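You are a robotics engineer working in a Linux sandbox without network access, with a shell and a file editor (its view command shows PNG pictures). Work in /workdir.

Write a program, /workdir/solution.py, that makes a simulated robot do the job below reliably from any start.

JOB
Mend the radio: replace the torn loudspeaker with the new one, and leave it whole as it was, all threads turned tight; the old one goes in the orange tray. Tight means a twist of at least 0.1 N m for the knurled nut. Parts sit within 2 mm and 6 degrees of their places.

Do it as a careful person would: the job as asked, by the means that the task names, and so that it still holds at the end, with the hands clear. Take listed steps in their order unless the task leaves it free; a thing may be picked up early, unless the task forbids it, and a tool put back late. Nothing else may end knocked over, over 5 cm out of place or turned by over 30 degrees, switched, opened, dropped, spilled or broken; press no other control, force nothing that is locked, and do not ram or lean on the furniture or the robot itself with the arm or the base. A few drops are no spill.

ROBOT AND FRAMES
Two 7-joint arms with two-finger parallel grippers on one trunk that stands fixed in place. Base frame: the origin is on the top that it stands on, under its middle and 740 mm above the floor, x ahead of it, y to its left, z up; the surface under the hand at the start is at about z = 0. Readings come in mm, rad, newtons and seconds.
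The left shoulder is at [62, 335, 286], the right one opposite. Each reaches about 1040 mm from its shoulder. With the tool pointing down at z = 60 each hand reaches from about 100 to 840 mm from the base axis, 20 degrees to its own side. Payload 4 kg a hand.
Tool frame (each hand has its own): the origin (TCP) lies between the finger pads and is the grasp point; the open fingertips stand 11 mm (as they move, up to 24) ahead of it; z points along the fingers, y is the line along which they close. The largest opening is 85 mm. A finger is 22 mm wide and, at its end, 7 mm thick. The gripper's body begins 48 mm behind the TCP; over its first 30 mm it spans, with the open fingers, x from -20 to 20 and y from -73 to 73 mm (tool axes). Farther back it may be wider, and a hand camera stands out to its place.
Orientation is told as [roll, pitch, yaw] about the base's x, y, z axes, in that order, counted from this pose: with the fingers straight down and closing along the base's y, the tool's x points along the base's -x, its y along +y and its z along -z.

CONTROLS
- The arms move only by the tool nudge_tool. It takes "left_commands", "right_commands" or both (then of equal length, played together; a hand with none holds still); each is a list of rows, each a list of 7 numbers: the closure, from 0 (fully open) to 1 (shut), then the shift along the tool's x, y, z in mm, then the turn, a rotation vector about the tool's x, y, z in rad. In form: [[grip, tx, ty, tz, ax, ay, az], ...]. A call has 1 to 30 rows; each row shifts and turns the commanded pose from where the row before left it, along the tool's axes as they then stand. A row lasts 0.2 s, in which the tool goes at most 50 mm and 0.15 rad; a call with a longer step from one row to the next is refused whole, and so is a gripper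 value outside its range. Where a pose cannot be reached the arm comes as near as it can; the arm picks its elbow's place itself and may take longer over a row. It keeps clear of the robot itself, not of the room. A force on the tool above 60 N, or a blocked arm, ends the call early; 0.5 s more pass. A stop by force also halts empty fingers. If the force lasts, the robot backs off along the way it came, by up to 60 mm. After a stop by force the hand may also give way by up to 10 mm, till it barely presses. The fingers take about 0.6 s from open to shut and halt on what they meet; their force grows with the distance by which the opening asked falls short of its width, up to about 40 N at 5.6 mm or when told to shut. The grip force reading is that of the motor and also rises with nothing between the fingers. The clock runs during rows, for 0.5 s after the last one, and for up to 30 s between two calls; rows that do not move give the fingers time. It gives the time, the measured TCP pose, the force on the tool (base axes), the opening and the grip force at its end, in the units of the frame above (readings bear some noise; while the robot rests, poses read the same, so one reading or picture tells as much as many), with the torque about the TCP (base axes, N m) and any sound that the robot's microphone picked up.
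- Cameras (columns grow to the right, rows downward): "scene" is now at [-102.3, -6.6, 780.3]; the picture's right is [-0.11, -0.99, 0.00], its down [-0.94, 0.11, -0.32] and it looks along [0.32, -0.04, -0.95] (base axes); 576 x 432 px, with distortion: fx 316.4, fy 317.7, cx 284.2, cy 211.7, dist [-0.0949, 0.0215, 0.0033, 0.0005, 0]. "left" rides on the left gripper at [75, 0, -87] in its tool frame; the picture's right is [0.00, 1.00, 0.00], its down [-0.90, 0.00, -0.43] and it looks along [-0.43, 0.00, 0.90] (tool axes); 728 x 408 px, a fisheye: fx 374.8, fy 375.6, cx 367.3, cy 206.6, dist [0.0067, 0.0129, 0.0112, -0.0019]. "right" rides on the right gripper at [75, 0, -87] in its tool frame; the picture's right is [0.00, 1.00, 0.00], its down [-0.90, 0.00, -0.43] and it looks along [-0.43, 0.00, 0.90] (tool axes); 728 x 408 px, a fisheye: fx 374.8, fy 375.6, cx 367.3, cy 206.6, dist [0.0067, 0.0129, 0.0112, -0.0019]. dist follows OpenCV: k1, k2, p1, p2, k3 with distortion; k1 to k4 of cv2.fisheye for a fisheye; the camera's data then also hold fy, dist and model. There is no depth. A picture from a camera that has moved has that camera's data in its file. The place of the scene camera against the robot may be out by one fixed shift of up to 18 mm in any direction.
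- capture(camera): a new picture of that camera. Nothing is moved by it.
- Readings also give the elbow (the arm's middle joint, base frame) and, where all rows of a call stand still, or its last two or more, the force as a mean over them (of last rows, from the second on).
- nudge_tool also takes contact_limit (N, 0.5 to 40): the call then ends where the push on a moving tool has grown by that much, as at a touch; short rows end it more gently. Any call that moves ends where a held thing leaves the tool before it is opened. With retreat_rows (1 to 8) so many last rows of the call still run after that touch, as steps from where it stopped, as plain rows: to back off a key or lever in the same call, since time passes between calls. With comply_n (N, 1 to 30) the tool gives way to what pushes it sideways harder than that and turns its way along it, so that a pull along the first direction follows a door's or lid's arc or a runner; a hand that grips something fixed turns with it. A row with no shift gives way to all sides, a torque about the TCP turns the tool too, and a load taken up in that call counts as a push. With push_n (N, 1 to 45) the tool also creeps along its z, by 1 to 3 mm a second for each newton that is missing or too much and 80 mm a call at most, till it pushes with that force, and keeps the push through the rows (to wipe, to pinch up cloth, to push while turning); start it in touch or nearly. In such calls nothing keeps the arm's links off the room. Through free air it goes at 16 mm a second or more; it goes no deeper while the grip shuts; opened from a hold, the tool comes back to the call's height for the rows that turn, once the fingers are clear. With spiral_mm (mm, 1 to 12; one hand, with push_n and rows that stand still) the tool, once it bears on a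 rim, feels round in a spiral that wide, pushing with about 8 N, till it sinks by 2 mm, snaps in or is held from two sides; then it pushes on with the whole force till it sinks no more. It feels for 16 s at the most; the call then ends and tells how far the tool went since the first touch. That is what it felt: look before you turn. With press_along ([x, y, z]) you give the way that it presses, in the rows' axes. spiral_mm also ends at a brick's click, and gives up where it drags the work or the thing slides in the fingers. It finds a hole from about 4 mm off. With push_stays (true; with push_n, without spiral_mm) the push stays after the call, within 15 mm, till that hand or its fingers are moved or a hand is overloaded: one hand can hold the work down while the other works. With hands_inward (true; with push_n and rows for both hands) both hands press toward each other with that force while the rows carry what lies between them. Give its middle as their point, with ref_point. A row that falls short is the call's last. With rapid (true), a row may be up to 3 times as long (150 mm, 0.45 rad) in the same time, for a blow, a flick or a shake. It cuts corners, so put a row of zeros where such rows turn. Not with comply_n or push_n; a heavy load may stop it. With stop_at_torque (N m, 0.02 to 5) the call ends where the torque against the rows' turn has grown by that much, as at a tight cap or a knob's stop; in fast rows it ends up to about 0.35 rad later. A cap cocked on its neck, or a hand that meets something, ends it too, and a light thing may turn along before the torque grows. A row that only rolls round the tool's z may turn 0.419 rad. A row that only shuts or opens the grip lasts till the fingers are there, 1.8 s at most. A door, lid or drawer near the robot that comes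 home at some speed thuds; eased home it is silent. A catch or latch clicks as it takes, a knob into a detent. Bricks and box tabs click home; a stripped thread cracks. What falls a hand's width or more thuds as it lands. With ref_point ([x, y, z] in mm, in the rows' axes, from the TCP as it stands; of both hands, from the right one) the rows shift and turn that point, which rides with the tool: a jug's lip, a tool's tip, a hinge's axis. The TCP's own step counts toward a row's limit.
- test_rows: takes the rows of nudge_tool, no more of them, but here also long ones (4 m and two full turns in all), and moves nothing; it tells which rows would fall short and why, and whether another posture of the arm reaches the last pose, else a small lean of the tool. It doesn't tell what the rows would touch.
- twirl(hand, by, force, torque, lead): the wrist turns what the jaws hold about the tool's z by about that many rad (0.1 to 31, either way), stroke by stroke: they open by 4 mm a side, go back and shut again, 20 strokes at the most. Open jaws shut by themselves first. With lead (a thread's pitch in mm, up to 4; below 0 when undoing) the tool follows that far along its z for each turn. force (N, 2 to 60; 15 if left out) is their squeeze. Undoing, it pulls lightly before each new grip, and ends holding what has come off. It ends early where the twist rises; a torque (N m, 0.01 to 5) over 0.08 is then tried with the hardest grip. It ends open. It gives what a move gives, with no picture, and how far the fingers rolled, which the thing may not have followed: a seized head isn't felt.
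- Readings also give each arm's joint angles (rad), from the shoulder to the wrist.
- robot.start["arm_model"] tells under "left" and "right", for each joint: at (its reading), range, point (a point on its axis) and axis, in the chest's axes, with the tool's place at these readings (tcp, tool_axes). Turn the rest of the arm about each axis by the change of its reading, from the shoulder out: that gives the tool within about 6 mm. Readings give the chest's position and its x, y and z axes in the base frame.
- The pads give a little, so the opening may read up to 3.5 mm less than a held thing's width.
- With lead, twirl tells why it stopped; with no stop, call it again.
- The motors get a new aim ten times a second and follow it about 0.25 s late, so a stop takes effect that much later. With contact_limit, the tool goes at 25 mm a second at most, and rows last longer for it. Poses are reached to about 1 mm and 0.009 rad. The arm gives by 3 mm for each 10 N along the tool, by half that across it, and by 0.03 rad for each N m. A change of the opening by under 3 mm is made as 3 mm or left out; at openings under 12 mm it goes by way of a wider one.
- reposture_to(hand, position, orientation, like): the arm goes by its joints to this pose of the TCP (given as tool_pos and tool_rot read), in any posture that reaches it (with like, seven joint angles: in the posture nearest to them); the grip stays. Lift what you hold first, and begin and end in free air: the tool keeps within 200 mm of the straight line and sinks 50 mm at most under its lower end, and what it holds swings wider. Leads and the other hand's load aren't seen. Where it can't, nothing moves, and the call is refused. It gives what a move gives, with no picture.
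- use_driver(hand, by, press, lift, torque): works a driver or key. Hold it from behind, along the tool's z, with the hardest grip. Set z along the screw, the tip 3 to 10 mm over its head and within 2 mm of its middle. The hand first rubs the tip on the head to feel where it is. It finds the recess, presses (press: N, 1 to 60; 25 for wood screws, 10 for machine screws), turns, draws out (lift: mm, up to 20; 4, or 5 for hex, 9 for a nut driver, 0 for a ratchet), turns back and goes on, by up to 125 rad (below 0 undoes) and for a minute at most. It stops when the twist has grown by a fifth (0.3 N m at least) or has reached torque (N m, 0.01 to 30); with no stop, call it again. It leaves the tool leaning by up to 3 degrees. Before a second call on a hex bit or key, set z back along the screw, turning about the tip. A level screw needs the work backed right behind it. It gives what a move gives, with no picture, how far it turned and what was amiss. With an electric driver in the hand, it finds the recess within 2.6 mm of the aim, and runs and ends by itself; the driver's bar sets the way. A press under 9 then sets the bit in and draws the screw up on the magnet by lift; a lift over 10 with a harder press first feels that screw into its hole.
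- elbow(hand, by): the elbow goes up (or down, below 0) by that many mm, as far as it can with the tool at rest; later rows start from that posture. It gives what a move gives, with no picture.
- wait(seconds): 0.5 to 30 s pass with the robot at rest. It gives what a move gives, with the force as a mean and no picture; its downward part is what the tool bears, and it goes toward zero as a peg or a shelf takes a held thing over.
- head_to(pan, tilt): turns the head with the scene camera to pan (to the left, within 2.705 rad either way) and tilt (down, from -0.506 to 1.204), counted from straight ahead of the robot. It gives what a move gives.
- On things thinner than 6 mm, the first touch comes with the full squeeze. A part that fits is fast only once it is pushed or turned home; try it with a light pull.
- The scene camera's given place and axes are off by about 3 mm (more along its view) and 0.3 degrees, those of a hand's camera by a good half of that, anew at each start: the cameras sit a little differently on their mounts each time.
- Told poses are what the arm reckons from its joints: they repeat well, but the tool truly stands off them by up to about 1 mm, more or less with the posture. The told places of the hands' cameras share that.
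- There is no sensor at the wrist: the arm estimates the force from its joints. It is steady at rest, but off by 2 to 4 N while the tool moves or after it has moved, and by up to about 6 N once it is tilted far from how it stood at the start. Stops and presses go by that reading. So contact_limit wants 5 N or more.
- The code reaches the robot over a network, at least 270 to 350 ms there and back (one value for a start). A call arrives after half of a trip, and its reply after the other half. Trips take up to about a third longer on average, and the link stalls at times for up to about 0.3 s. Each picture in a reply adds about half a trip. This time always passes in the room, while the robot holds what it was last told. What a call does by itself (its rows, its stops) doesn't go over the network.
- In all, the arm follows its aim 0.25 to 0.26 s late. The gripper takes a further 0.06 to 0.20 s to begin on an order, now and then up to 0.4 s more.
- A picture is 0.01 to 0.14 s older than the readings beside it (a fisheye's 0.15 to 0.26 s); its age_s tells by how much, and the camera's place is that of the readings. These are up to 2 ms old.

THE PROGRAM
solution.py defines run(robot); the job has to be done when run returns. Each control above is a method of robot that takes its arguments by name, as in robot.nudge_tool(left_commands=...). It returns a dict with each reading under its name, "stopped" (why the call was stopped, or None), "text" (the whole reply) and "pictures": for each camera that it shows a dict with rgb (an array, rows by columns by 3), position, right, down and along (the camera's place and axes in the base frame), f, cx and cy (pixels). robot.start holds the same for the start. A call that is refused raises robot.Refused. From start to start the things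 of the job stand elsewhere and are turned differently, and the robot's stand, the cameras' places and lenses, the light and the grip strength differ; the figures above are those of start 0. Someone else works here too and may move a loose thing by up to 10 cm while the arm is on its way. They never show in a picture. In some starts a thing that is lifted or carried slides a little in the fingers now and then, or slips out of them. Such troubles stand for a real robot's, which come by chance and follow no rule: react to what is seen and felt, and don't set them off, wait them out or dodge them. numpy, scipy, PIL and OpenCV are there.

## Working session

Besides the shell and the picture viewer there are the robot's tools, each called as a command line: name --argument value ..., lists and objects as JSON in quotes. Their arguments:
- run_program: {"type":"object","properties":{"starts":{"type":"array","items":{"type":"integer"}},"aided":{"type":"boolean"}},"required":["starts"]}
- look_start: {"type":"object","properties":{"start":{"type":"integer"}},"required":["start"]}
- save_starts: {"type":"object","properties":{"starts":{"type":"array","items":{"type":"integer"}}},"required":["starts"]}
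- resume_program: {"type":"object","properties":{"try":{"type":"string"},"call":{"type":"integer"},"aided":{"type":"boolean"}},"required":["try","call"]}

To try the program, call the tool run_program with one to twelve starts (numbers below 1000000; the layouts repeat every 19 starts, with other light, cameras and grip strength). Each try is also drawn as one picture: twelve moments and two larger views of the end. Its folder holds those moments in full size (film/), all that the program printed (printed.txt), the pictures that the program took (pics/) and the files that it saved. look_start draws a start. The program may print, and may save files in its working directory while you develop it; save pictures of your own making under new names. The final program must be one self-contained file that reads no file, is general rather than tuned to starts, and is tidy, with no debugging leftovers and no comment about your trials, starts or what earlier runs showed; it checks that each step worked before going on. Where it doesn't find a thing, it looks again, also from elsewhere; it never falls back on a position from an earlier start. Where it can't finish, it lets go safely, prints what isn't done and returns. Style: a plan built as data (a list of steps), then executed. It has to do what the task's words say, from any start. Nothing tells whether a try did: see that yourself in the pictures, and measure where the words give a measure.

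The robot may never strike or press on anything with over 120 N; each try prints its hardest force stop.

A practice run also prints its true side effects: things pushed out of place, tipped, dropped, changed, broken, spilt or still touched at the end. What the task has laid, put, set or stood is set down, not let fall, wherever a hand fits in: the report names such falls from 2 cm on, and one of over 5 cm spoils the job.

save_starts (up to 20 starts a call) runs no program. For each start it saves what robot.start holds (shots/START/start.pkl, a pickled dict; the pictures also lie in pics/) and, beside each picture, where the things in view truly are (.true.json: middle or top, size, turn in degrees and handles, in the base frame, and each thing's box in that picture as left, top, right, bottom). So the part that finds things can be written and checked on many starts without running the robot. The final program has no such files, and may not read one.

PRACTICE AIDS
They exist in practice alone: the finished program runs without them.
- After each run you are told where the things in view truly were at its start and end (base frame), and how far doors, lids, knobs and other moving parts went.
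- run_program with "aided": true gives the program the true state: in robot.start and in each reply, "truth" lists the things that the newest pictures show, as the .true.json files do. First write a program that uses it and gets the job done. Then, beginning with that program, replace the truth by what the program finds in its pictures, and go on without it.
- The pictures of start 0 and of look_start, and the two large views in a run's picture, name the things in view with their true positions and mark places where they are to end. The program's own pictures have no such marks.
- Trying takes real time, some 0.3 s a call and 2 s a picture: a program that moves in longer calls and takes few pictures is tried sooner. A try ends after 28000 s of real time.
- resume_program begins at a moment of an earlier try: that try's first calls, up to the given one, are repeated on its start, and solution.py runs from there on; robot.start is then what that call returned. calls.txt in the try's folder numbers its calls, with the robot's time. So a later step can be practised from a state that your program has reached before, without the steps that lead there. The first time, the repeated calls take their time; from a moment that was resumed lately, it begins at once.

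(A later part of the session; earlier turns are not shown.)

View /tmp/m1.png

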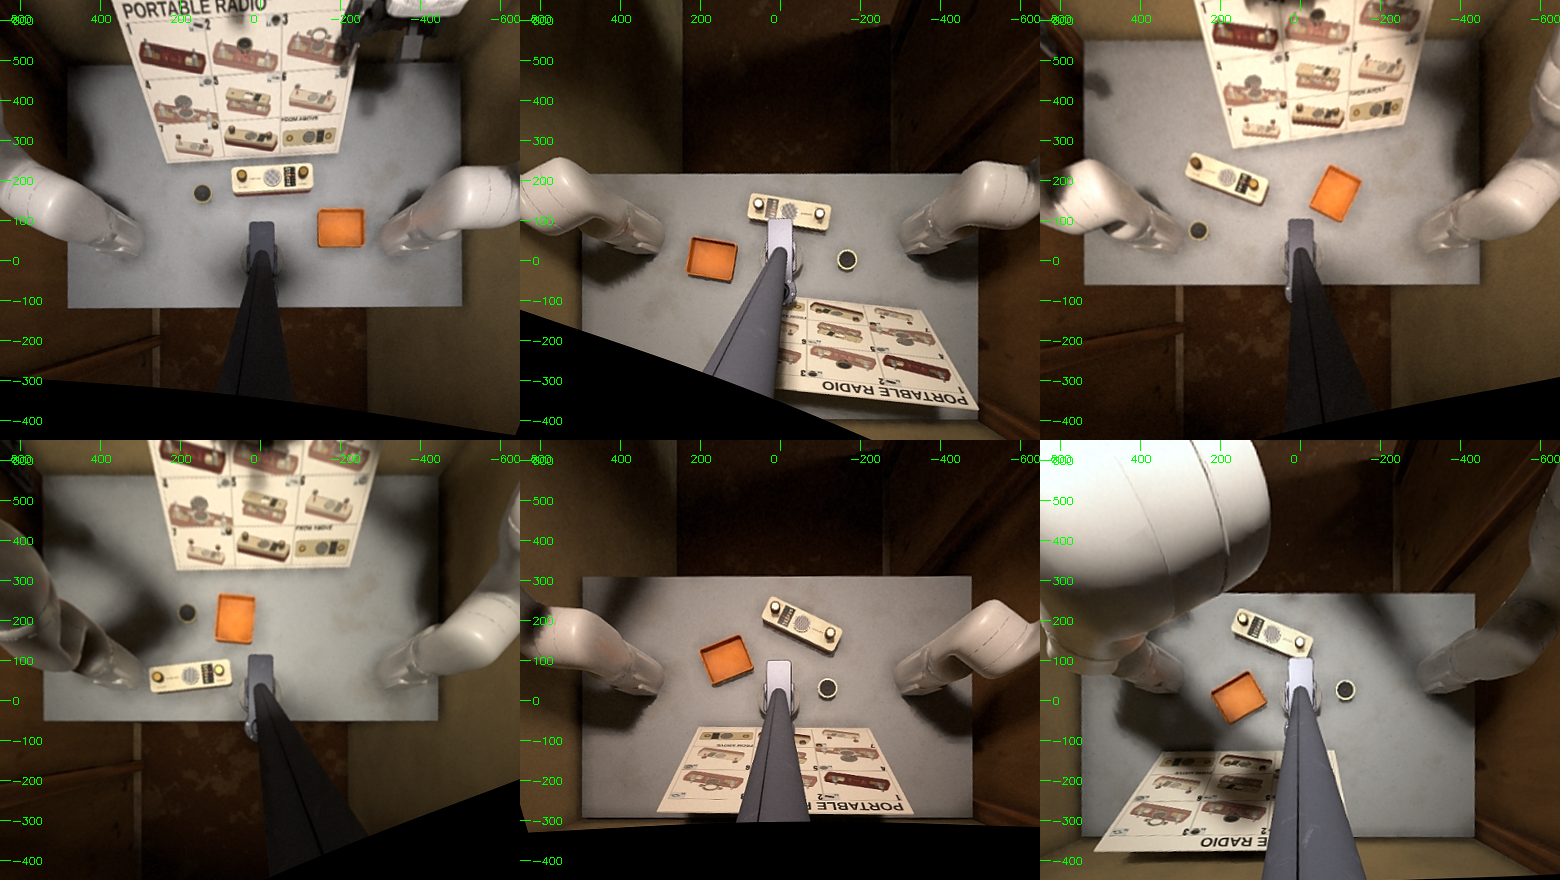

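```bash
cd /workdir; ls; cat src/a_kin.py; cat src/b_body.py
```

```text
dev
pics
runs
shots
solution.py
src
start0
import math
from dataclasses import dataclass, replace

import cv2
import numpy as np
from scipy.optimize import least_squares
from scipy.spatial.transform import Rotation

HANDS = ("left", "right")
DOWN = np.diag([-1.0, 1.0, -1.0])


class Trouble(Exception):
    """A step could not be done."""


# ---------------------------------------------------------------- geometry
# A pose is [x, y, z, yaw, lean_x, lean_y]: the tool points down, is turned by yaw and is then
# leant, the wrist going toward (lean_x, lean_y) by the length of that vector in rad.

def wrap(angle, period=2 * math.pi):
    return (angle + period / 2) % period - period / 2


def heading(angle):
    return np.array([math.cos(angle), math.sin(angle)])


def turn_z(angle):
    c, s = math.cos(angle), math.sin(angle)
    return np.array([[c, -s, 0.0], [s, c, 0.0], [0.0, 0.0, 1.0]])


def pose_of(xy, z, yaw, lean=(0.0, 0.0)):
    return np.array([xy[0], xy[1], z, yaw, lean[0], lean[1]], float)


def at_height(pose, z):
    return pose_of(pose, z, pose[3], pose[4:])


def axes_of(poses):
    """Tool axes (as columns) of one pose or of several."""
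    poses = np.asarray(poses, float)
    zero = np.zeros_like(poses[..., 0])
    lean = Rotation.from_rotvec(np.stack([-poses[..., 5], poses[..., 4], zero], -1))
    yaw = Rotation.from_rotvec(np.stack([zero, zero, poses[..., 3]], -1))
    return (lean * yaw).as_matrix() @ DOWN


def pose_from(position, axes):
    back = -axes[:, 2]
    flat = math.hypot(back[0], back[1])
    lean = back[:2] * math.atan2(flat, back[2]) / max(flat, 1e-9)
    upright = Rotation.from_rotvec([lean[1], -lean[0], 0.0]).as_matrix() @ axes @ DOWN
    return pose_of(position, position[2], math.atan2(upright[1, 0], upright[0, 0]), lean)


def between(a, b, step, turn):
    """Poses along the straight way from a (left out) to b."""
    d = b - a
    n = max(np.linalg.norm(d[:3]) / step, (abs(d[3]) + np.linalg.norm(d[4:])) / turn)
    n = max(1, math.ceil(n - 1e-9))
    return a + d * (np.arange(1, n + 1) / n)[:, None]


def tip_depth(width):
    """How far the fingertips stand ahead of the TCP at this opening."""
    return math.sqrt(57.0 ** 2 - (width / 2 - 6.0) ** 2) - 32.8


class Arm:
    """Kinematics of one arm, which spreads a motion over its joints by least squares."""

    def __init__(self, model, chest):
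        self.home = np.array(model["at"], float)
        self.limits = np.array(model["range"], float)
        self.points = np.array(model["point"], float) + chest
        self.axes = np.array(model["axis"], float)
        self.axes /= np.linalg.norm(self.axes, axis=1)[:, None]
        self.tcp = np.array(model["tcp"], float) + chest
        self.tool = np.array(model["tool_axes"], float).T
        self.skew = np.array([np.cross(np.eye(3), axis) for axis in self.axes])
        self.skew2 = self.skew @ self.skew
        self.shoulder = np.array([*self.points[0, :2], self.points[1, 2]])

    def forward(self, joints):
        """Joint points, joint axes, TCP and tool axes."""
        d = (joints - self.home)[:, None, None]
        turns = np.eye(3) + np.sin(d) * self.skew + (1 - np.cos(d)) * self.skew2
        chain = np.empty((8, 3, 3))
        chain[0] = np.eye(3)
        for i in range(7):
            chain[i + 1] = chain[i] @ turns[i]
        links = np.diff(np.vstack([self.points, self.tcp]), axis=0)
        points = self.points[0] + np.cumsum(np.einsum("nij,nj->ni", chain[1:], links), 0)
        axes = np.einsum("nij,nj->ni", chain[:7], self.axes)
        return np.vstack([self.points[0], points[:6]]), axes, points[6], chain[7] @ self.tool

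    def follow(self, joints, poses):
        """Joint angles and joint points along the poses; None where a joint nears its limit."""
        states, frames = [], []
        points, axes, tcp, tool = self.forward(joints)
        for pose, aim in zip(poses, axes_of(poses)):
            for _ in range(2):
                e = aim @ tool.T
                error = np.r_[(pose[:3] - tcp) / 1000,
                              (e[2, 1] - e[1, 2]) / 2, (e[0, 2] - e[2, 0]) / 2, (e[1, 0] - e[0, 1]) / 2]
                arms = (tcp - points) / 1000
                swing = axes[:, [1, 2, 0]] * arms[:, [2, 0, 1]] - axes[:, [2, 0, 1]] * arms[:, [1, 2, 0]]
                jacobian = np.hstack([swing, axes])
                joints = joints + jacobian @ np.linalg.solve(jacobian.T @ jacobian + 1e-6 * np.eye(6), error)
                points, axes, tcp, tool = self.forward(joints)
            room = np.minimum(joints - self.limits[:, 0], self.limits[:, 1] - joints)
            if np.any(room < JOINT_ROOM) or np.linalg.norm(pose[:3] - tcp) > 3:
                return None
            states.append(joints)
            frames.append(points)
        return np.array(states), np.array(frames)


JOINT_ROOM = np.array([0.25, 0.2, 0.25, 0.05, 0.25, 0.15, 0.25])


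# ---------------------------------------------------------------- clearances
# The robot is a cloud of spheres [x, y, z, radius]; what stands in the room is boxes and drums.

def mirrored(rows):
    return rows + [(x, -y, z, r) for x, y, z, r in rows]


def finger_spheres(width):
    y, tip = width / 2, tip_depth(width)
    rows = [(x, y + 3.8, tip - up, 4.2) for x in (-7.2, 0.0, 7.2) for up in (4.2, 11.0)]
    rows += [(x, y + 6.0, tip - up, 7.5) for x in (-5.0, 5.0) for up in (20.0, 31.0)]
    rows += [(x, y + out, tip - up, 12.0) for x in (-7.0, 7.0) for out, up in ((12.0, 46.0), (22.0, 56.0))]
    return np.array(mirrored(rows))


def palm_spheres(width):
    knuckle = 45.0 + width / 8
    rows = mirrored([(0, knuckle, -58, 20), (0, knuckle, -78, 20), (0, 24, -66, 22), (0, 20, -92, 26),
                     (54, 29, -156, 24), (20, 20, -158, 26)])
    rows += [(0, 0, -66, 22), (0, 0, -112, 39), (0, 0, -140, 41), (-36, 0, -92, 21),
             (78, 0, -98, 23), (54, 0, -110, 13), (58, 0, -158, 24)]
    rows += [(0, 0, -z, 42) for z in (175, 205, 235, 265, 295)]
    return np.array(rows, float)


def link_spheres(frames):
    """Spheres along the upper arm and the forearm, for joint points of shape (n, 7, 3)."""
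    parts = []
    for a, b, count, radius in ((1, 3, 11, 52.0), (3, 5, 9, 48.0)):
        share = np.linspace(0, 1, count)[None, :, None]
        centres = frames[:, a, None] * (1 - share) + frames[:, b, None] * share
        parts.append(np.concatenate([centres, np.full((len(frames), count, 1), radius)], 2))
    return np.concatenate(parts, 1)


def carried(spheres, poses):
    """Spheres given in the tool's frame, in the base frame at each of the poses."""
    centres = np.einsum("nij,kj->nki", axes_of(poses), spheres[:, :3]) + poses[:, None, :3]
    return np.concatenate([centres, np.broadcast_to(spheres[:, 3:], centres.shape[:2] + (1,))], 2)


def rod(a, b, radius):
    count = math.ceil(math.dist(a, b) / (0.7 * radius)) + 1
    return np.c_[np.linspace(a, b, count), np.full(count, radius)]


def box(xy, yaw, length, width, bottom, top, rounding=0.0):
    """An upright box with rounded upright edges; a drum is a box that is all rounding."""
    return (xy[0], xy[1], (bottom + top) / 2, math.cos(yaw), math.sin(yaw),
            length / 2 - rounding, width / 2 - rounding, (top - bottom) / 2, rounding)


def drum(xy, radius, bottom, top):
    return box(xy, 0.0, 2 * radius, 2 * radius, bottom, top, radius)


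def gap_to_boxes(spheres, boxes):
    """The least gap of each row of spheres (n, k, 4) to the boxes."""
    if not len(boxes) or not spheres.shape[1]:
        return np.full(len(spheres), np.inf)
    b = np.asarray(boxes, np.float32)
    s = spheres.astype(np.float32)[..., None]
    dx, dy = s[:, :, 0] - b[:, 0], s[:, :, 1] - b[:, 1]
    u = np.abs(dx * b[:, 3] + dy * b[:, 4]) - b[:, 5]
    v = np.abs(dy * b[:, 3] - dx * b[:, 4]) - b[:, 6]
    side = np.hypot(np.maximum(u, 0), np.maximum(v, 0)) + np.minimum(np.maximum(u, v), 0) - b[:, 8]
    up = np.abs(s[:, :, 2] - b[:, 2]) - b[:, 7]
    gap = np.hypot(np.maximum(side, 0), np.maximum(up, 0)) + np.minimum(np.maximum(side, up), 0)
    return (gap - s[:, :, 3]).min((1, 2))


def gap_to_spheres(spheres, others):
    a, b = spheres.astype(np.float32), others.astype(np.float32)
    square = (a[..., :3] ** 2).sum(-1)[..., None] + (b[:, :3] ** 2).sum(-1) - 2 * a[..., :3] @ b[:, :3].T
    return (np.sqrt(np.maximum(square, 0)) - a[..., 3:] - b[:, 3]).min((1, 2))


POST = [drum((0, 0), 52, 0, 62), box((0, 0), 0, 176, 60, 66, 112, 8), box((-45, 0), 0, 90, 60, 66, 150, 8)]
MAST = np.vstack([rod((0, 0, 110), (-150, 0, 760), 22), [(-130, 0, 800, 75)]])
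```

```bash
cd /workdir; cat dev/base.py dev/cam.py dev/p1.py dev/mont.py; ls runs; cat shots/0/pics/*scene.true.json | head -150
```

```text
import numpy as np, cv2, pickle, os, time
from scipy.spatial.transform import Rotation as Rot
np.set_printoptions(precision=2, suppress=True, linewidth=160)
R0 = np.diag([-1.0, 1.0, -1.0])
def rot_of(rpy): return Rot.from_euler('xyz', rpy).as_matrix() @ R0
def rpy_of(R): return Rot.from_matrix(R @ R0).as_euler('xyz')
def down(yaw, pitch=0.0, roll=0.0):
    return Rot.from_euler('xyz', [np.radians(roll), np.radians(pitch), np.radians(yaw)]).as_matrix() @ R0
class Bot:
    def __init__(s, robot):
        s.r = robot; s.last = robot.start; s.grip = {h: 1 - robot.start[h + '_grip_width'] / 85.0 if robot.start[h + '_grip_width']<84 else 0.0 for h in ('left', 'right')}; s.n = 0
    def pos(s, h): return np.array(s.last[h + '_tool_pos'], float)
    def rot(s, h): return rot_of(s.last[h + '_tool_rot'])
    def rep(s, h, tag=''):
        r = s.last
        print(tag, h, 't', r['time'], 'pos', r[h + '_tool_pos'], 'rot', np.degrees(r[h + '_tool_rot']), 'F', r[h + '_wrist_force'], 'M', r[h + '_moment'], 'w', r[h + '_grip_width'], 'gf', r[h + '_gripper_force'], 'q', np.array(r[h+'_joint angles']), 'e', np.round(r[h+'_elbow']))
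        ex = [l for l in r['text'].split('\n') if not l.startswith(('left_', 'right_', 'time', 'chest', 'head', 'pictures', 'left joints', 'right joints'))]
        if ex: print('     ', ex)
    def rows(s, h, p, R=None, grip=None, step=40.0, astep=0.14, p0=None, Ra=None):
        p0 = s.pos(h) if p0 is None else p0; Ra = s.rot(h) if Ra is None else Ra
        R = Ra if R is None else R
        g = s.grip[h] if grip is None else grip
        rv = Rot.from_matrix(Ra.T @ R).as_rotvec()
        d = np.asarray(p, float) - p0
        n = int(max(1, np.ceil(np.linalg.norm(d) / step), np.ceil(np.linalg.norm(rv) / astep)))
        out = []
        for i in range(n):
            Ri = Ra @ Rot.from_rotvec(rv * i / n).as_matrix()
            out.append([float(g)] + list(map(float, Ri.T @ d / n)) + list(map(float, rv / n)))
        return out
    def send(s, h, rows, **kw):
        for i in range(0, len(rows), 30):
            s.last = s.r.nudge_tool(**{h + '_commands': rows[i:i + 30]}, **kw)
            s.grip[h] = rows[i:i+30][-1][0]
            if s.last['stopped']: break
        return s.last
    def move(s, h, p, R=None, grip=None, step=40.0, tag='move', **kw):
        s.send(h, s.rows(h, p, R, grip, step), **kw); s.rep(h, tag); return s.last
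    def jaw(s, h, width, tag='jaw'):
        s.send(h, [[float(np.clip(1 - width / 85.0, 0, 1)), 0, 0, 0, 0, 0, 0]]); s.rep(h, tag); return s.last
    def snap(s, cam, name=None):
        r = s.r.capture(camera=cam)
        p = r['pictures'][cam]
        if name:
            pickle.dump({'pic': p, 'read': {k: v for k, v in r.items() if k != 'pictures'}}, open(name + '.pkl', 'wb'))
        s.cap = r
        return p
    def truth(s, cam='scene', names=None):
        s.snap(cam)
        for t in s.cap.get('truth', []):
            if 'centre' in t and t['name'] not in ('leaflet',) and (names is None or any(n in t['name'] for n in names)):
                print('      T', t['name'], t['centre'], t['size'], t['yaw'], t['tilt'], t['foot_top_z'])
        return s.cap.get('truth', [])
    def tr(s, names=None, r=None):
        for t in (r or s.last).get('truth', []):
            if 'centre' in t and t['name'] not in ('leaflet',) and (names is None or any(n in t['name'] for n in names)):
                print('      T', t['name'], t['centre'], t['size'], t['yaw'], t['tilt'], t['foot_top_z'])
    def test(s, h, p, R, n=20):
        p0 = s.pos(h); d = np.linalg.norm(np.asarray(p) - p0)
        ang = np.linalg.norm(Rot.from_matrix(s.rot(h).T @ R).as_rotvec())
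        rows = s.rows(h, p, R, step=d / n + 1e-3, astep=ang / n + 1e-3)
        r = s.r.test_rows(**{h + '_commands': rows}); print('test', h, p, len(rows), r['text']); return r
    def both(s, pl, Rl, pr, Rr, gl=None, gr=None, **kw):
        a = s.rows('left', pl, Rl, gl); c = s.rows('right', pr, Rr, gr)
        n = max(len(a), len(c))
        a += [[a[-1][0]] + [0] * 6] * (n - len(a)); c += [[c[-1][0]] + [0] * 6] * (n - len(c))
        s.last = s.r.nudge_tool(left_commands=a, right_commands=c, **kw); s.grip = {'left': a[-1][0], 'right': c[-1][0]}
        s.rep('left', 'both'); s.rep('right', 'both')
def lean(R, toward_deg, by_deg):
    """lean the tool so that the wrist goes toward the given compass direction"""
    a = np.radians(toward_deg)
    return Rot.from_rotvec(np.radians(by_deg) * np.array([-np.sin(a), np.cos(a), 0])).as_matrix() @ R
def tfind(b,name,near=None,r=None):
    ts=[t for t in (r or b.last)['truth'] if name in t['name'] and 'centre' in t]
    if not ts: return None
    return ts[0] if near is None else min(ts,key=lambda t:np.linalg.norm(np.array(t['centre'][:2])-np.array(near)[:2]))
def go(b,h,p,R=None,**kw):
    b.send(h,b.rows(h,p,R,kw.pop('grip',None),kw.pop('step',45)),**kw)
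def brief(b,h,tag,names=()):
    r=b.last; print(tag,'t',r['time'],r[h+'_tool_pos'],np.round(np.degrees(r[h+'_tool_rot']),1),'F',r[h+'_wrist_force'],'Mz',r[h+'_moment'][2],'w',r[h+'_grip_width'],r['stopped'] and r['stopped'][:90],[l for l in r['text'].split('\n') if 'heard' in l or 'reach' in l or 'leant' in l])
    s=''
    for n in names:
        t=tfind(b,n,b.pos(h))
        if t: s+=' | %s %s y%d t%d z%s'%(n,[int(v) for v in t['centre'][:2]],t['yaw'],t['tilt'],[int(v) for v in t['foot_top_z']])
    if s: print('      ',s)
def look(b,cam,name=None):
    p=b.snap(cam,name); b.last=dict(b.last); b.last['truth']=b.cap['truth']; return p
import numpy as np, cv2
def project(pic, P):
    P=np.asarray(P,float); d=P-np.asarray(pic['position'])
    x=d@np.asarray(pic['right']); y=d@np.asarray(pic['down']); z=d@np.asarray(pic['along']); k=pic['dist']
    if pic['model']=='fisheye':
        r=np.hypot(x,y)+1e-9; t=np.arctan2(r,z); t2=t*t
        s=t*(1+t2*(k[0]+t2*(k[1]+t2*(k[2]+t2*k[3]))))/r
        u,v=x*s,y*s
    else:
        z=np.maximum(z,1e-3); a,b=x/z,y/z; r2=np.minimum(a*a+b*b,4); s=1+r2*(k[0]+r2*(k[1]+r2*k[4]))
        u=a*s+2*k[2]*a*b+k[3]*(r2+2*a*a); v=b*s+k[2]*(r2+2*b*b)+2*k[3]*a*b
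    return np.stack([pic['cx']+pic['f']*u,pic['cy']+pic['fy']*v],-1)
def ortho(pic,z,x0,x1,y0,y1,res):
    xs=np.arange(x1,x0,-res); ys=np.arange(y1,y0,-res)
    X,Y=np.meshgrid(xs,ys,indexing='ij')
    uv=project(pic,np.stack([X,Y,np.full_like(X,z)],-1)).astype(np.float32)
    return cv2.remap(pic['rgb'],uv[...,0],uv[...,1],cv2.INTER_CUBIC)
import pickle
np.set_printoptions(precision=2, suppress=True, linewidth=160)
def meas(r,h): return pose_from(np.array(r[h+'_tool_pos']),Rotation.from_euler('xyz',r[h+'_tool_rot']).as_matrix()@DOWN)
def rows_of(a,ps,grip):
    P=np.vstack([a,ps]); A=axes_of(P)
    return [[grip,*map(float,A[i].T@(P[i+1,:3]-P[i,:3])),*map(float,Rotation.from_matrix(A[i].T@A[i+1]).as_rotvec())] for i in range(len(ps))]
def run(robot):
    r=robot.start; arms={h:Arm(r['arm_model'][h],np.array(r['chest position'])) for h in HANDS}
    S={'r':r}; yaw={h:0.0 for h in HANDS}
    def cur(h):
        p=meas(S['r'],h); p[3]=yaw[h]+wrap(p[3]-yaw[h]); return p
    def mv(h,goal,grip=0.0):
        a=cur(h); ps=between(a,goal,45,0.14)
        f=arms[h].follow(np.array(S['r'][h+'_joint angles']),ps)
        if f is None: print('no way',h,goal); return
        rows=rows_of(a,ps,grip)
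        for i in range(0,len(rows),30): S['r']=robot.nudge_tool(**{h+'_commands':rows[i:i+30]})
        yaw[h]=goal[3]; print(h,S['r']['time'],cur(h),'qerr',np.abs(f[0][-1]-S['r'][h+'_joint angles']).max().round(3),S['r']['stopped'])
    def snap(c,n):
        k=robot.capture(camera=c); pickle.dump({'pic':k['pictures'][c],'read':{x:v for x,v in S['r'].items() if x!='pictures'},'truth':k.get('truth')},open(n+'.pkl','wb'))
    D=math.radians
    for h,s in (('left',1),('right',-1)):
        mv(h,at_height(cur(h),345)); mv(h,pose_of((300,s*300),345,s*D(120)))
    snap('scene','s0')
    mv('right',pose_of((230,-130),340,D(-210),D(45)*heading(D(-30)))); snap('right','m0')
    mv('right',pose_of((230,-130),420,D(-210),D(65)*heading(D(-30)))); snap('right','m1')
    mv('right',pose_of((250,0),345,D(-180),D(45)*heading(0))); snap('right','m2')
    mv('right',pose_of((250,0),345,D(-120)))
    mv('right',pose_of((300,60),400,D(-90)-math.pi,D(20)*heading(D(-90))))
    mv('right',pose_of((300,120),400,D(-265),D(60)*heading(D(-90)))); snap('right','h0')
    mv('left',pose_of((300,300),345,D(30)),1.0); snap('right','h1')
    mv('left',pose_of((300,300),345,D(90)),0.72); snap('right','h2')
    mv('right',pose_of((230,-30),345,D(-130)))
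    snap('right','o0')
    rng=np.random.default_rng(int(abs(r['left_tool_pos'][1])))
    log=[]; h='right'; a=cur(h); q=np.array(S['r'][h+'_joint angles'])
    while len(log)<150:
        if len(log)%2: xy=heading(rng.uniform(-1.6,1.9))*rng.uniform(75,150)
        else: xy=np.array([60,330])+heading(rng.uniform(-2.2,0.3))*rng.uniform(85,170)
        g=pose_of(xy,rng.uniform(25,90),rng.uniform(D(-290),D(20)),heading(rng.uniform(0,6.3))*rng.choice([0,0,0.25]))
        w=rng.choice([25,55,70]); ps=np.vstack([between(a,at_height(g,200),60,0.3),between(at_height(g,200),g,30,1)])
        if len(ps)>30: continue
        f=arms[h].follow(q,ps)
        if f is None: continue
        t=robot.test_rows(right_commands=rows_of(a,ps,float(1-w/85)))['text']
        log.append((ps,w,t))
    pickle.dump({'log':log,'read':{x:v for x,v in S['r'].items() if x!='pictures'},'model':r['arm_model']},open('probe.pkl','wb'))
    print(sum('every row' in l[2] for l in log),'ok of',len(log))
import sys,pickle,cv2,numpy as np
def load(f):
    if f.endswith('.pkl'): return pickle.load(open(f,'rb'))['pic']['rgb'][:,:,::-1]
    return cv2.imread(f)
def mont(fs,out,cols=2,scale=1.0,flip=True):
    ims=[]
    for f in fs:
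        i=load(f)
        if flip and i.shape[1]==728: i=i[::-1,::-1]
        i=np.ascontiguousarray(i)
        if i.shape[:2]!=(408,728):
            j=np.zeros((408,728,3),np.uint8); k=cv2.resize(i,(int(i.shape[1]*408/i.shape[0]),408)); j[:,:k.shape[1]]=k[:,:728]; i=j
        i=cv2.resize(i,None,fx=scale,fy=scale,interpolation=cv2.INTER_CUBIC)
        cv2.putText(i,f.split('/')[-1],(5,18),0,0.55,(0,255,0),1)
        ims.append(i)
    while len(ims)%cols: ims.append(ims[0]*0)
    cv2.imwrite(out,np.vstack([np.hstack(ims[r:r+cols]) for r in range(0,len(ims),cols)]))
if __name__=='__main__':
    mont(sys.argv[4:],sys.argv[1],int(sys.argv[2]),float(sys.argv[3]))
002_start1
003_start5
004_start8
005_start0
006_start0
007_start0
008_start0
009_start0
010_start0
011_start0
012_start0
013_start0
014_start0
015_start0
016_start0
017_start0
018_start0
019_start0
020_start0
020_start16
{"time_s": 0.0, "things": [{"name": "radio case", "centre": [195.0, -25.0, 29.0], "size": [190.0, 58.0, 58.0], "yaw": -87.0, "tilt": 0, "foot_top_z": [0.0, 58.0], "box": [245, 201, 318, 216]}, {"name": "new loudspeaker", "centre": [163.0, 142.0, 12.0], "size": [46.0, 46.0, 23.0], "yaw": -171.0, "tilt": 0, "foot_top_z": [0.0, 23.0], "box": [206, 207, 225, 225]}, {"name": "speaker grille", "centre": [195.0, -25.0, 34.0], "size": [49.0, 49.0, 11.0], "yaw": -87.0, "tilt": 0, "foot_top_z": [28.0, 39.0], "box": [272, 187, 289, 203]}, {"name": "radio front panel", "centre": [195.0, -25.0, 29.0], "size": [190.0, 58.0, 14.0], "yaw": -87.0, "tilt": 0, "foot_top_z": [22.0, 36.0], "box": [241, 179, 319, 214]}, {"name": "knurled nut", "centre": [191.0, 45.0, 40.0], "size": [19.0, 19.0, 8.0], "yaw": -87.0, "tilt": 0, "foot_top_z": [36.0, 44.0]}, {"name": "radio knob", "centre": [191.0, 45.0, 56.0], "size": [24.0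, 24.0, 16.0], "yaw": -87.0, "tilt": 0, "foot_top_z": [48.0, 64.0], "box": [246, 191, 256, 202]}, {"name": "knurled nut", "centre": [198.0, -95.0, 40.0], "size": [19.0, 19.0, 8.0], "yaw": -87.0, "tilt": 0, "foot_top_z": [36.0, 44.0]}, {"name": "radio knob", "centre": [198.0, -95.0, 56.0], "size": [24.0, 24.0, 16.0], "yaw": -87.0, "tilt": 0, "foot_top_z": [48.0, 64.0], "box": [303, 182, 313, 193]}, {"name": "orange tray", "top": [80.0, -190.0, 4.0], "size": [100.0, 80.0], "yaw": -90.0}, {"name": "leaflet", "centre": [351.0, 28.0, 133.0], "size": [420.0, 193.0, 265.0], "yaw": -87.0, "tilt": 0, "foot_top_z": [0.0, 265.0], "box": [137, 49, 341, 193]}, {"name": "orange tray", "centre": [80.0, -190.0, 13.0], "size": [110.0, 90.0, 26.0], "yaw": -90.0, "tilt": 0, "foot_top_z": [0.0, 26.0], "box": [327, 213, 378, 255]}]}
```

```bash
cd /workdir; python dev/mont.py /tmp/m1.png 2 1.0 runs/020_start0/s0.pkl runs/020_start0/o0.pkl runs/020_start16/s0.pkl runs/020_start16/o0.pkl runs/012_start0/p0.pkl runs/012_start0/n3.pkl; ls runs/01[2-9]_start0/*.pkl runs/00*/*.pkl runs/01[01]*/*.pkl | tr '\n' ' '
```

```text
runs/003_start5/leaf0.pkl runs/003_start5/leaf1.pkl runs/003_start5/leaf2.pkl runs/003_start5/leaf3.pkl runs/003_start5/leaf4.pkl runs/003_start5/r0.pkl runs/003_start5/r1.pkl runs/003_start5/r2.pkl runs/003_start5/r3.pkl runs/003_start5/r4.pkl runs/003_start5/r5.pkl runs/003_start5/s5.pkl runs/004_start8/k0.pkl runs/004_start8/k1.pkl runs/004_start8/k2.pkl runs/005_start0/k0.pkl runs/005_start0/k1.pkl runs/005_start0/k2.pkl runs/006_start0/k1.pkl runs/006_start0/k2.pkl runs/007_start0/g0.pkl runs/007_start0/g1.pkl runs/007_start0/post0.pkl runs/007_start0/post1.pkl runs/007_start0/post2.pkl runs/008_start0/k2.pkl runs/008_start0/k3.pkl runs/008_start0/k4.pkl runs/009_start0/n0.pkl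 runs/009_start0/n1.pkl runs/010_start0/n2.pkl runs/010_start0/n3.pkl runs/010_start0/n4.pkl runs/010_start0/p0.pkl runs/011_start0/n2.pkl runs/012_start0/i0.pkl runs/012_start0/i1.pkl runs/012_start0/n3.pkl runs/012_start0/n4.pkl runs/012_start0/n5.pkl runs/012_start0/p0.pkl runs/012_start0/p1.pkl runs/012_start0/p2.pkl runs/013_start0/a0.pkl runs/013_start0/a1.pkl runs/013_start0/a2.pkl runs/013_start0/a3.pkl runs/013_start0/a4.pkl runs/013_start0/a5.pkl runs/013_start0/a6.pkl runs/013_start0/a7.pkl runs/013_start0/a8.pkl runs/014_start0/b0.pkl runs/014_start0/b1.pkl runs/014_start0/b10.pkl runs/014_start0/b2.pkl runs/014_start0/b3.pkl runs/014_start0/b4.pkl runs/014_start0/b5.pkl runs/014_start0/b6.pkl runs/014_start0/b7.pkl runs/014_start0/b8.pkl runs/014_start0/b9.pkl runs/015_start0/c0.pkl runs/015_start0/c1.pkl runs/015_start0/c2.pkl runs/015_start0/c3.pkl runs/015_start0/c4.pkl runs/015_start0/c5.pkl runs/016_start0/d0.pkl runs/016_start0/d1.pkl runs/016_start0/d2.pkl runs/016_start0/d3.pkl runs/017_start0/d3.pkl runs/019_start0/e0.pkl 
```

View /tmp/m1.png

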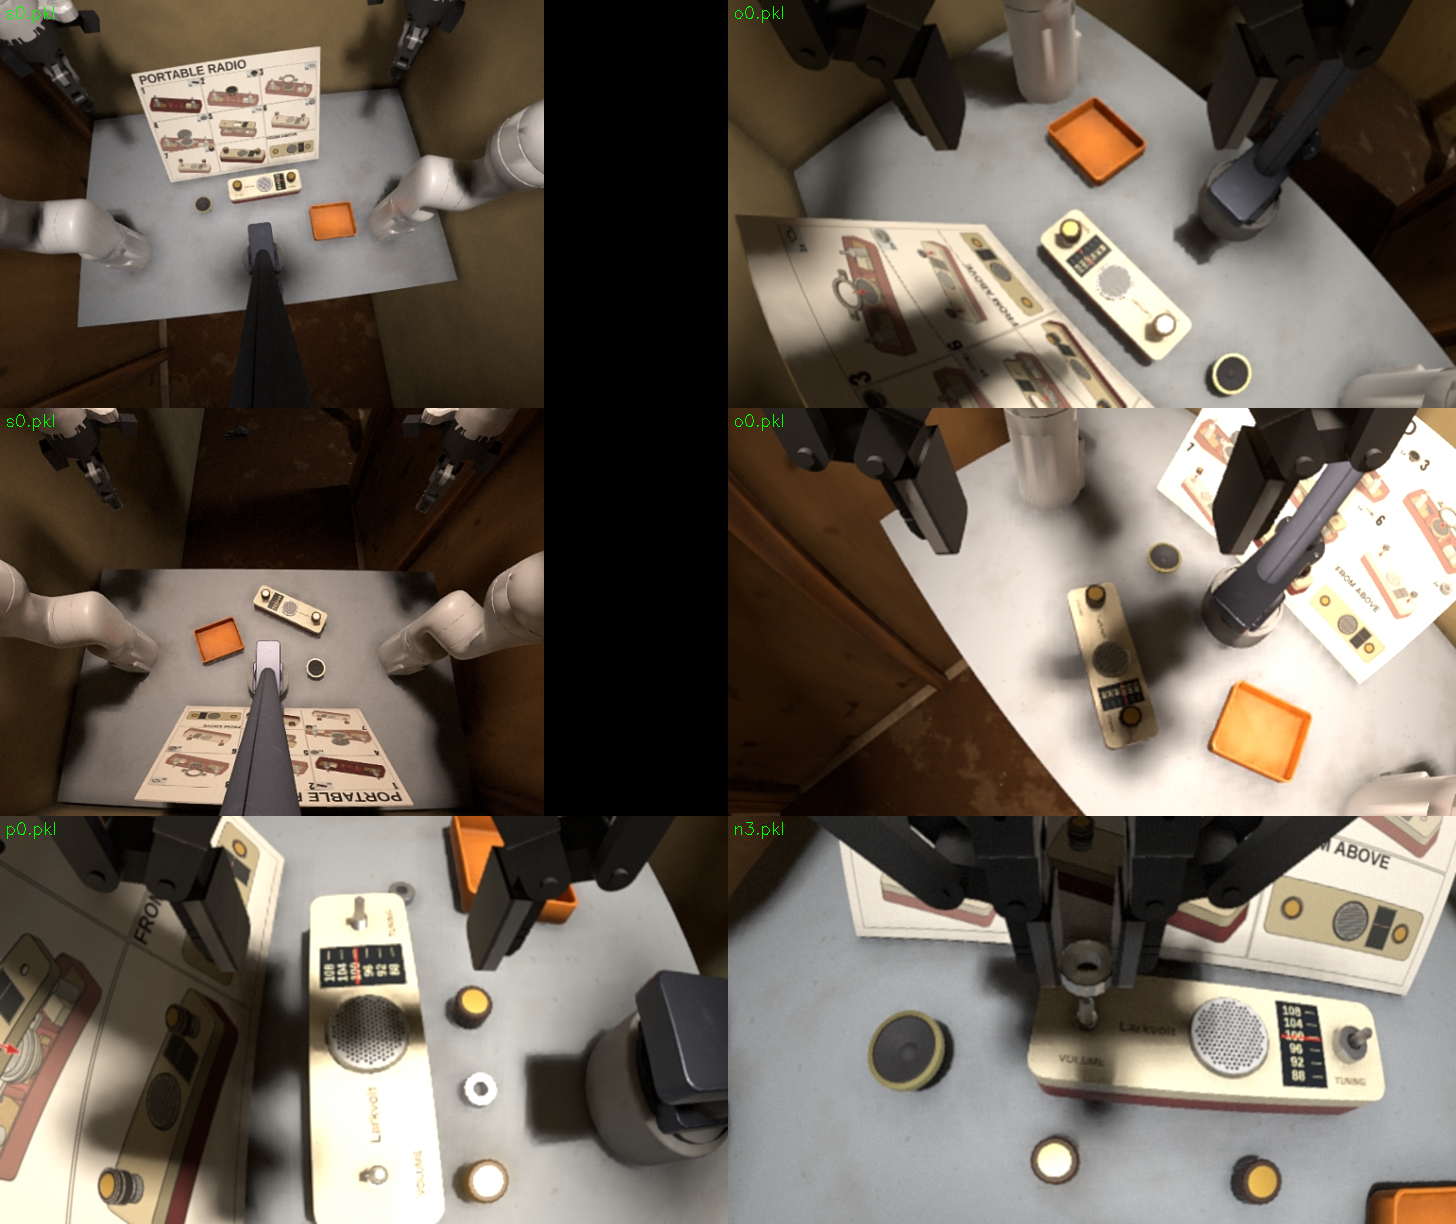

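```bash
cd /workdir; python - <<'E'
import cv2,glob,numpy as np
ims=[]
for s in range(19):
    f=glob.glob(f'shots/{s}/pics/*scene.png')[0]; i=cv2.imread(f)[20:380,60:520]; i=i.copy(); cv2.putText(i,str(s),(5,20),0,0.7,(0,255,0),2); ims.append(i)
ims.append(ims[0]*0)
cv2.imwrite('/tmp/m1.png',np.vstack([np.hstack(ims[r:r+4]) for r in range(0,20,4)]))
E
```

```text
(no output)
```

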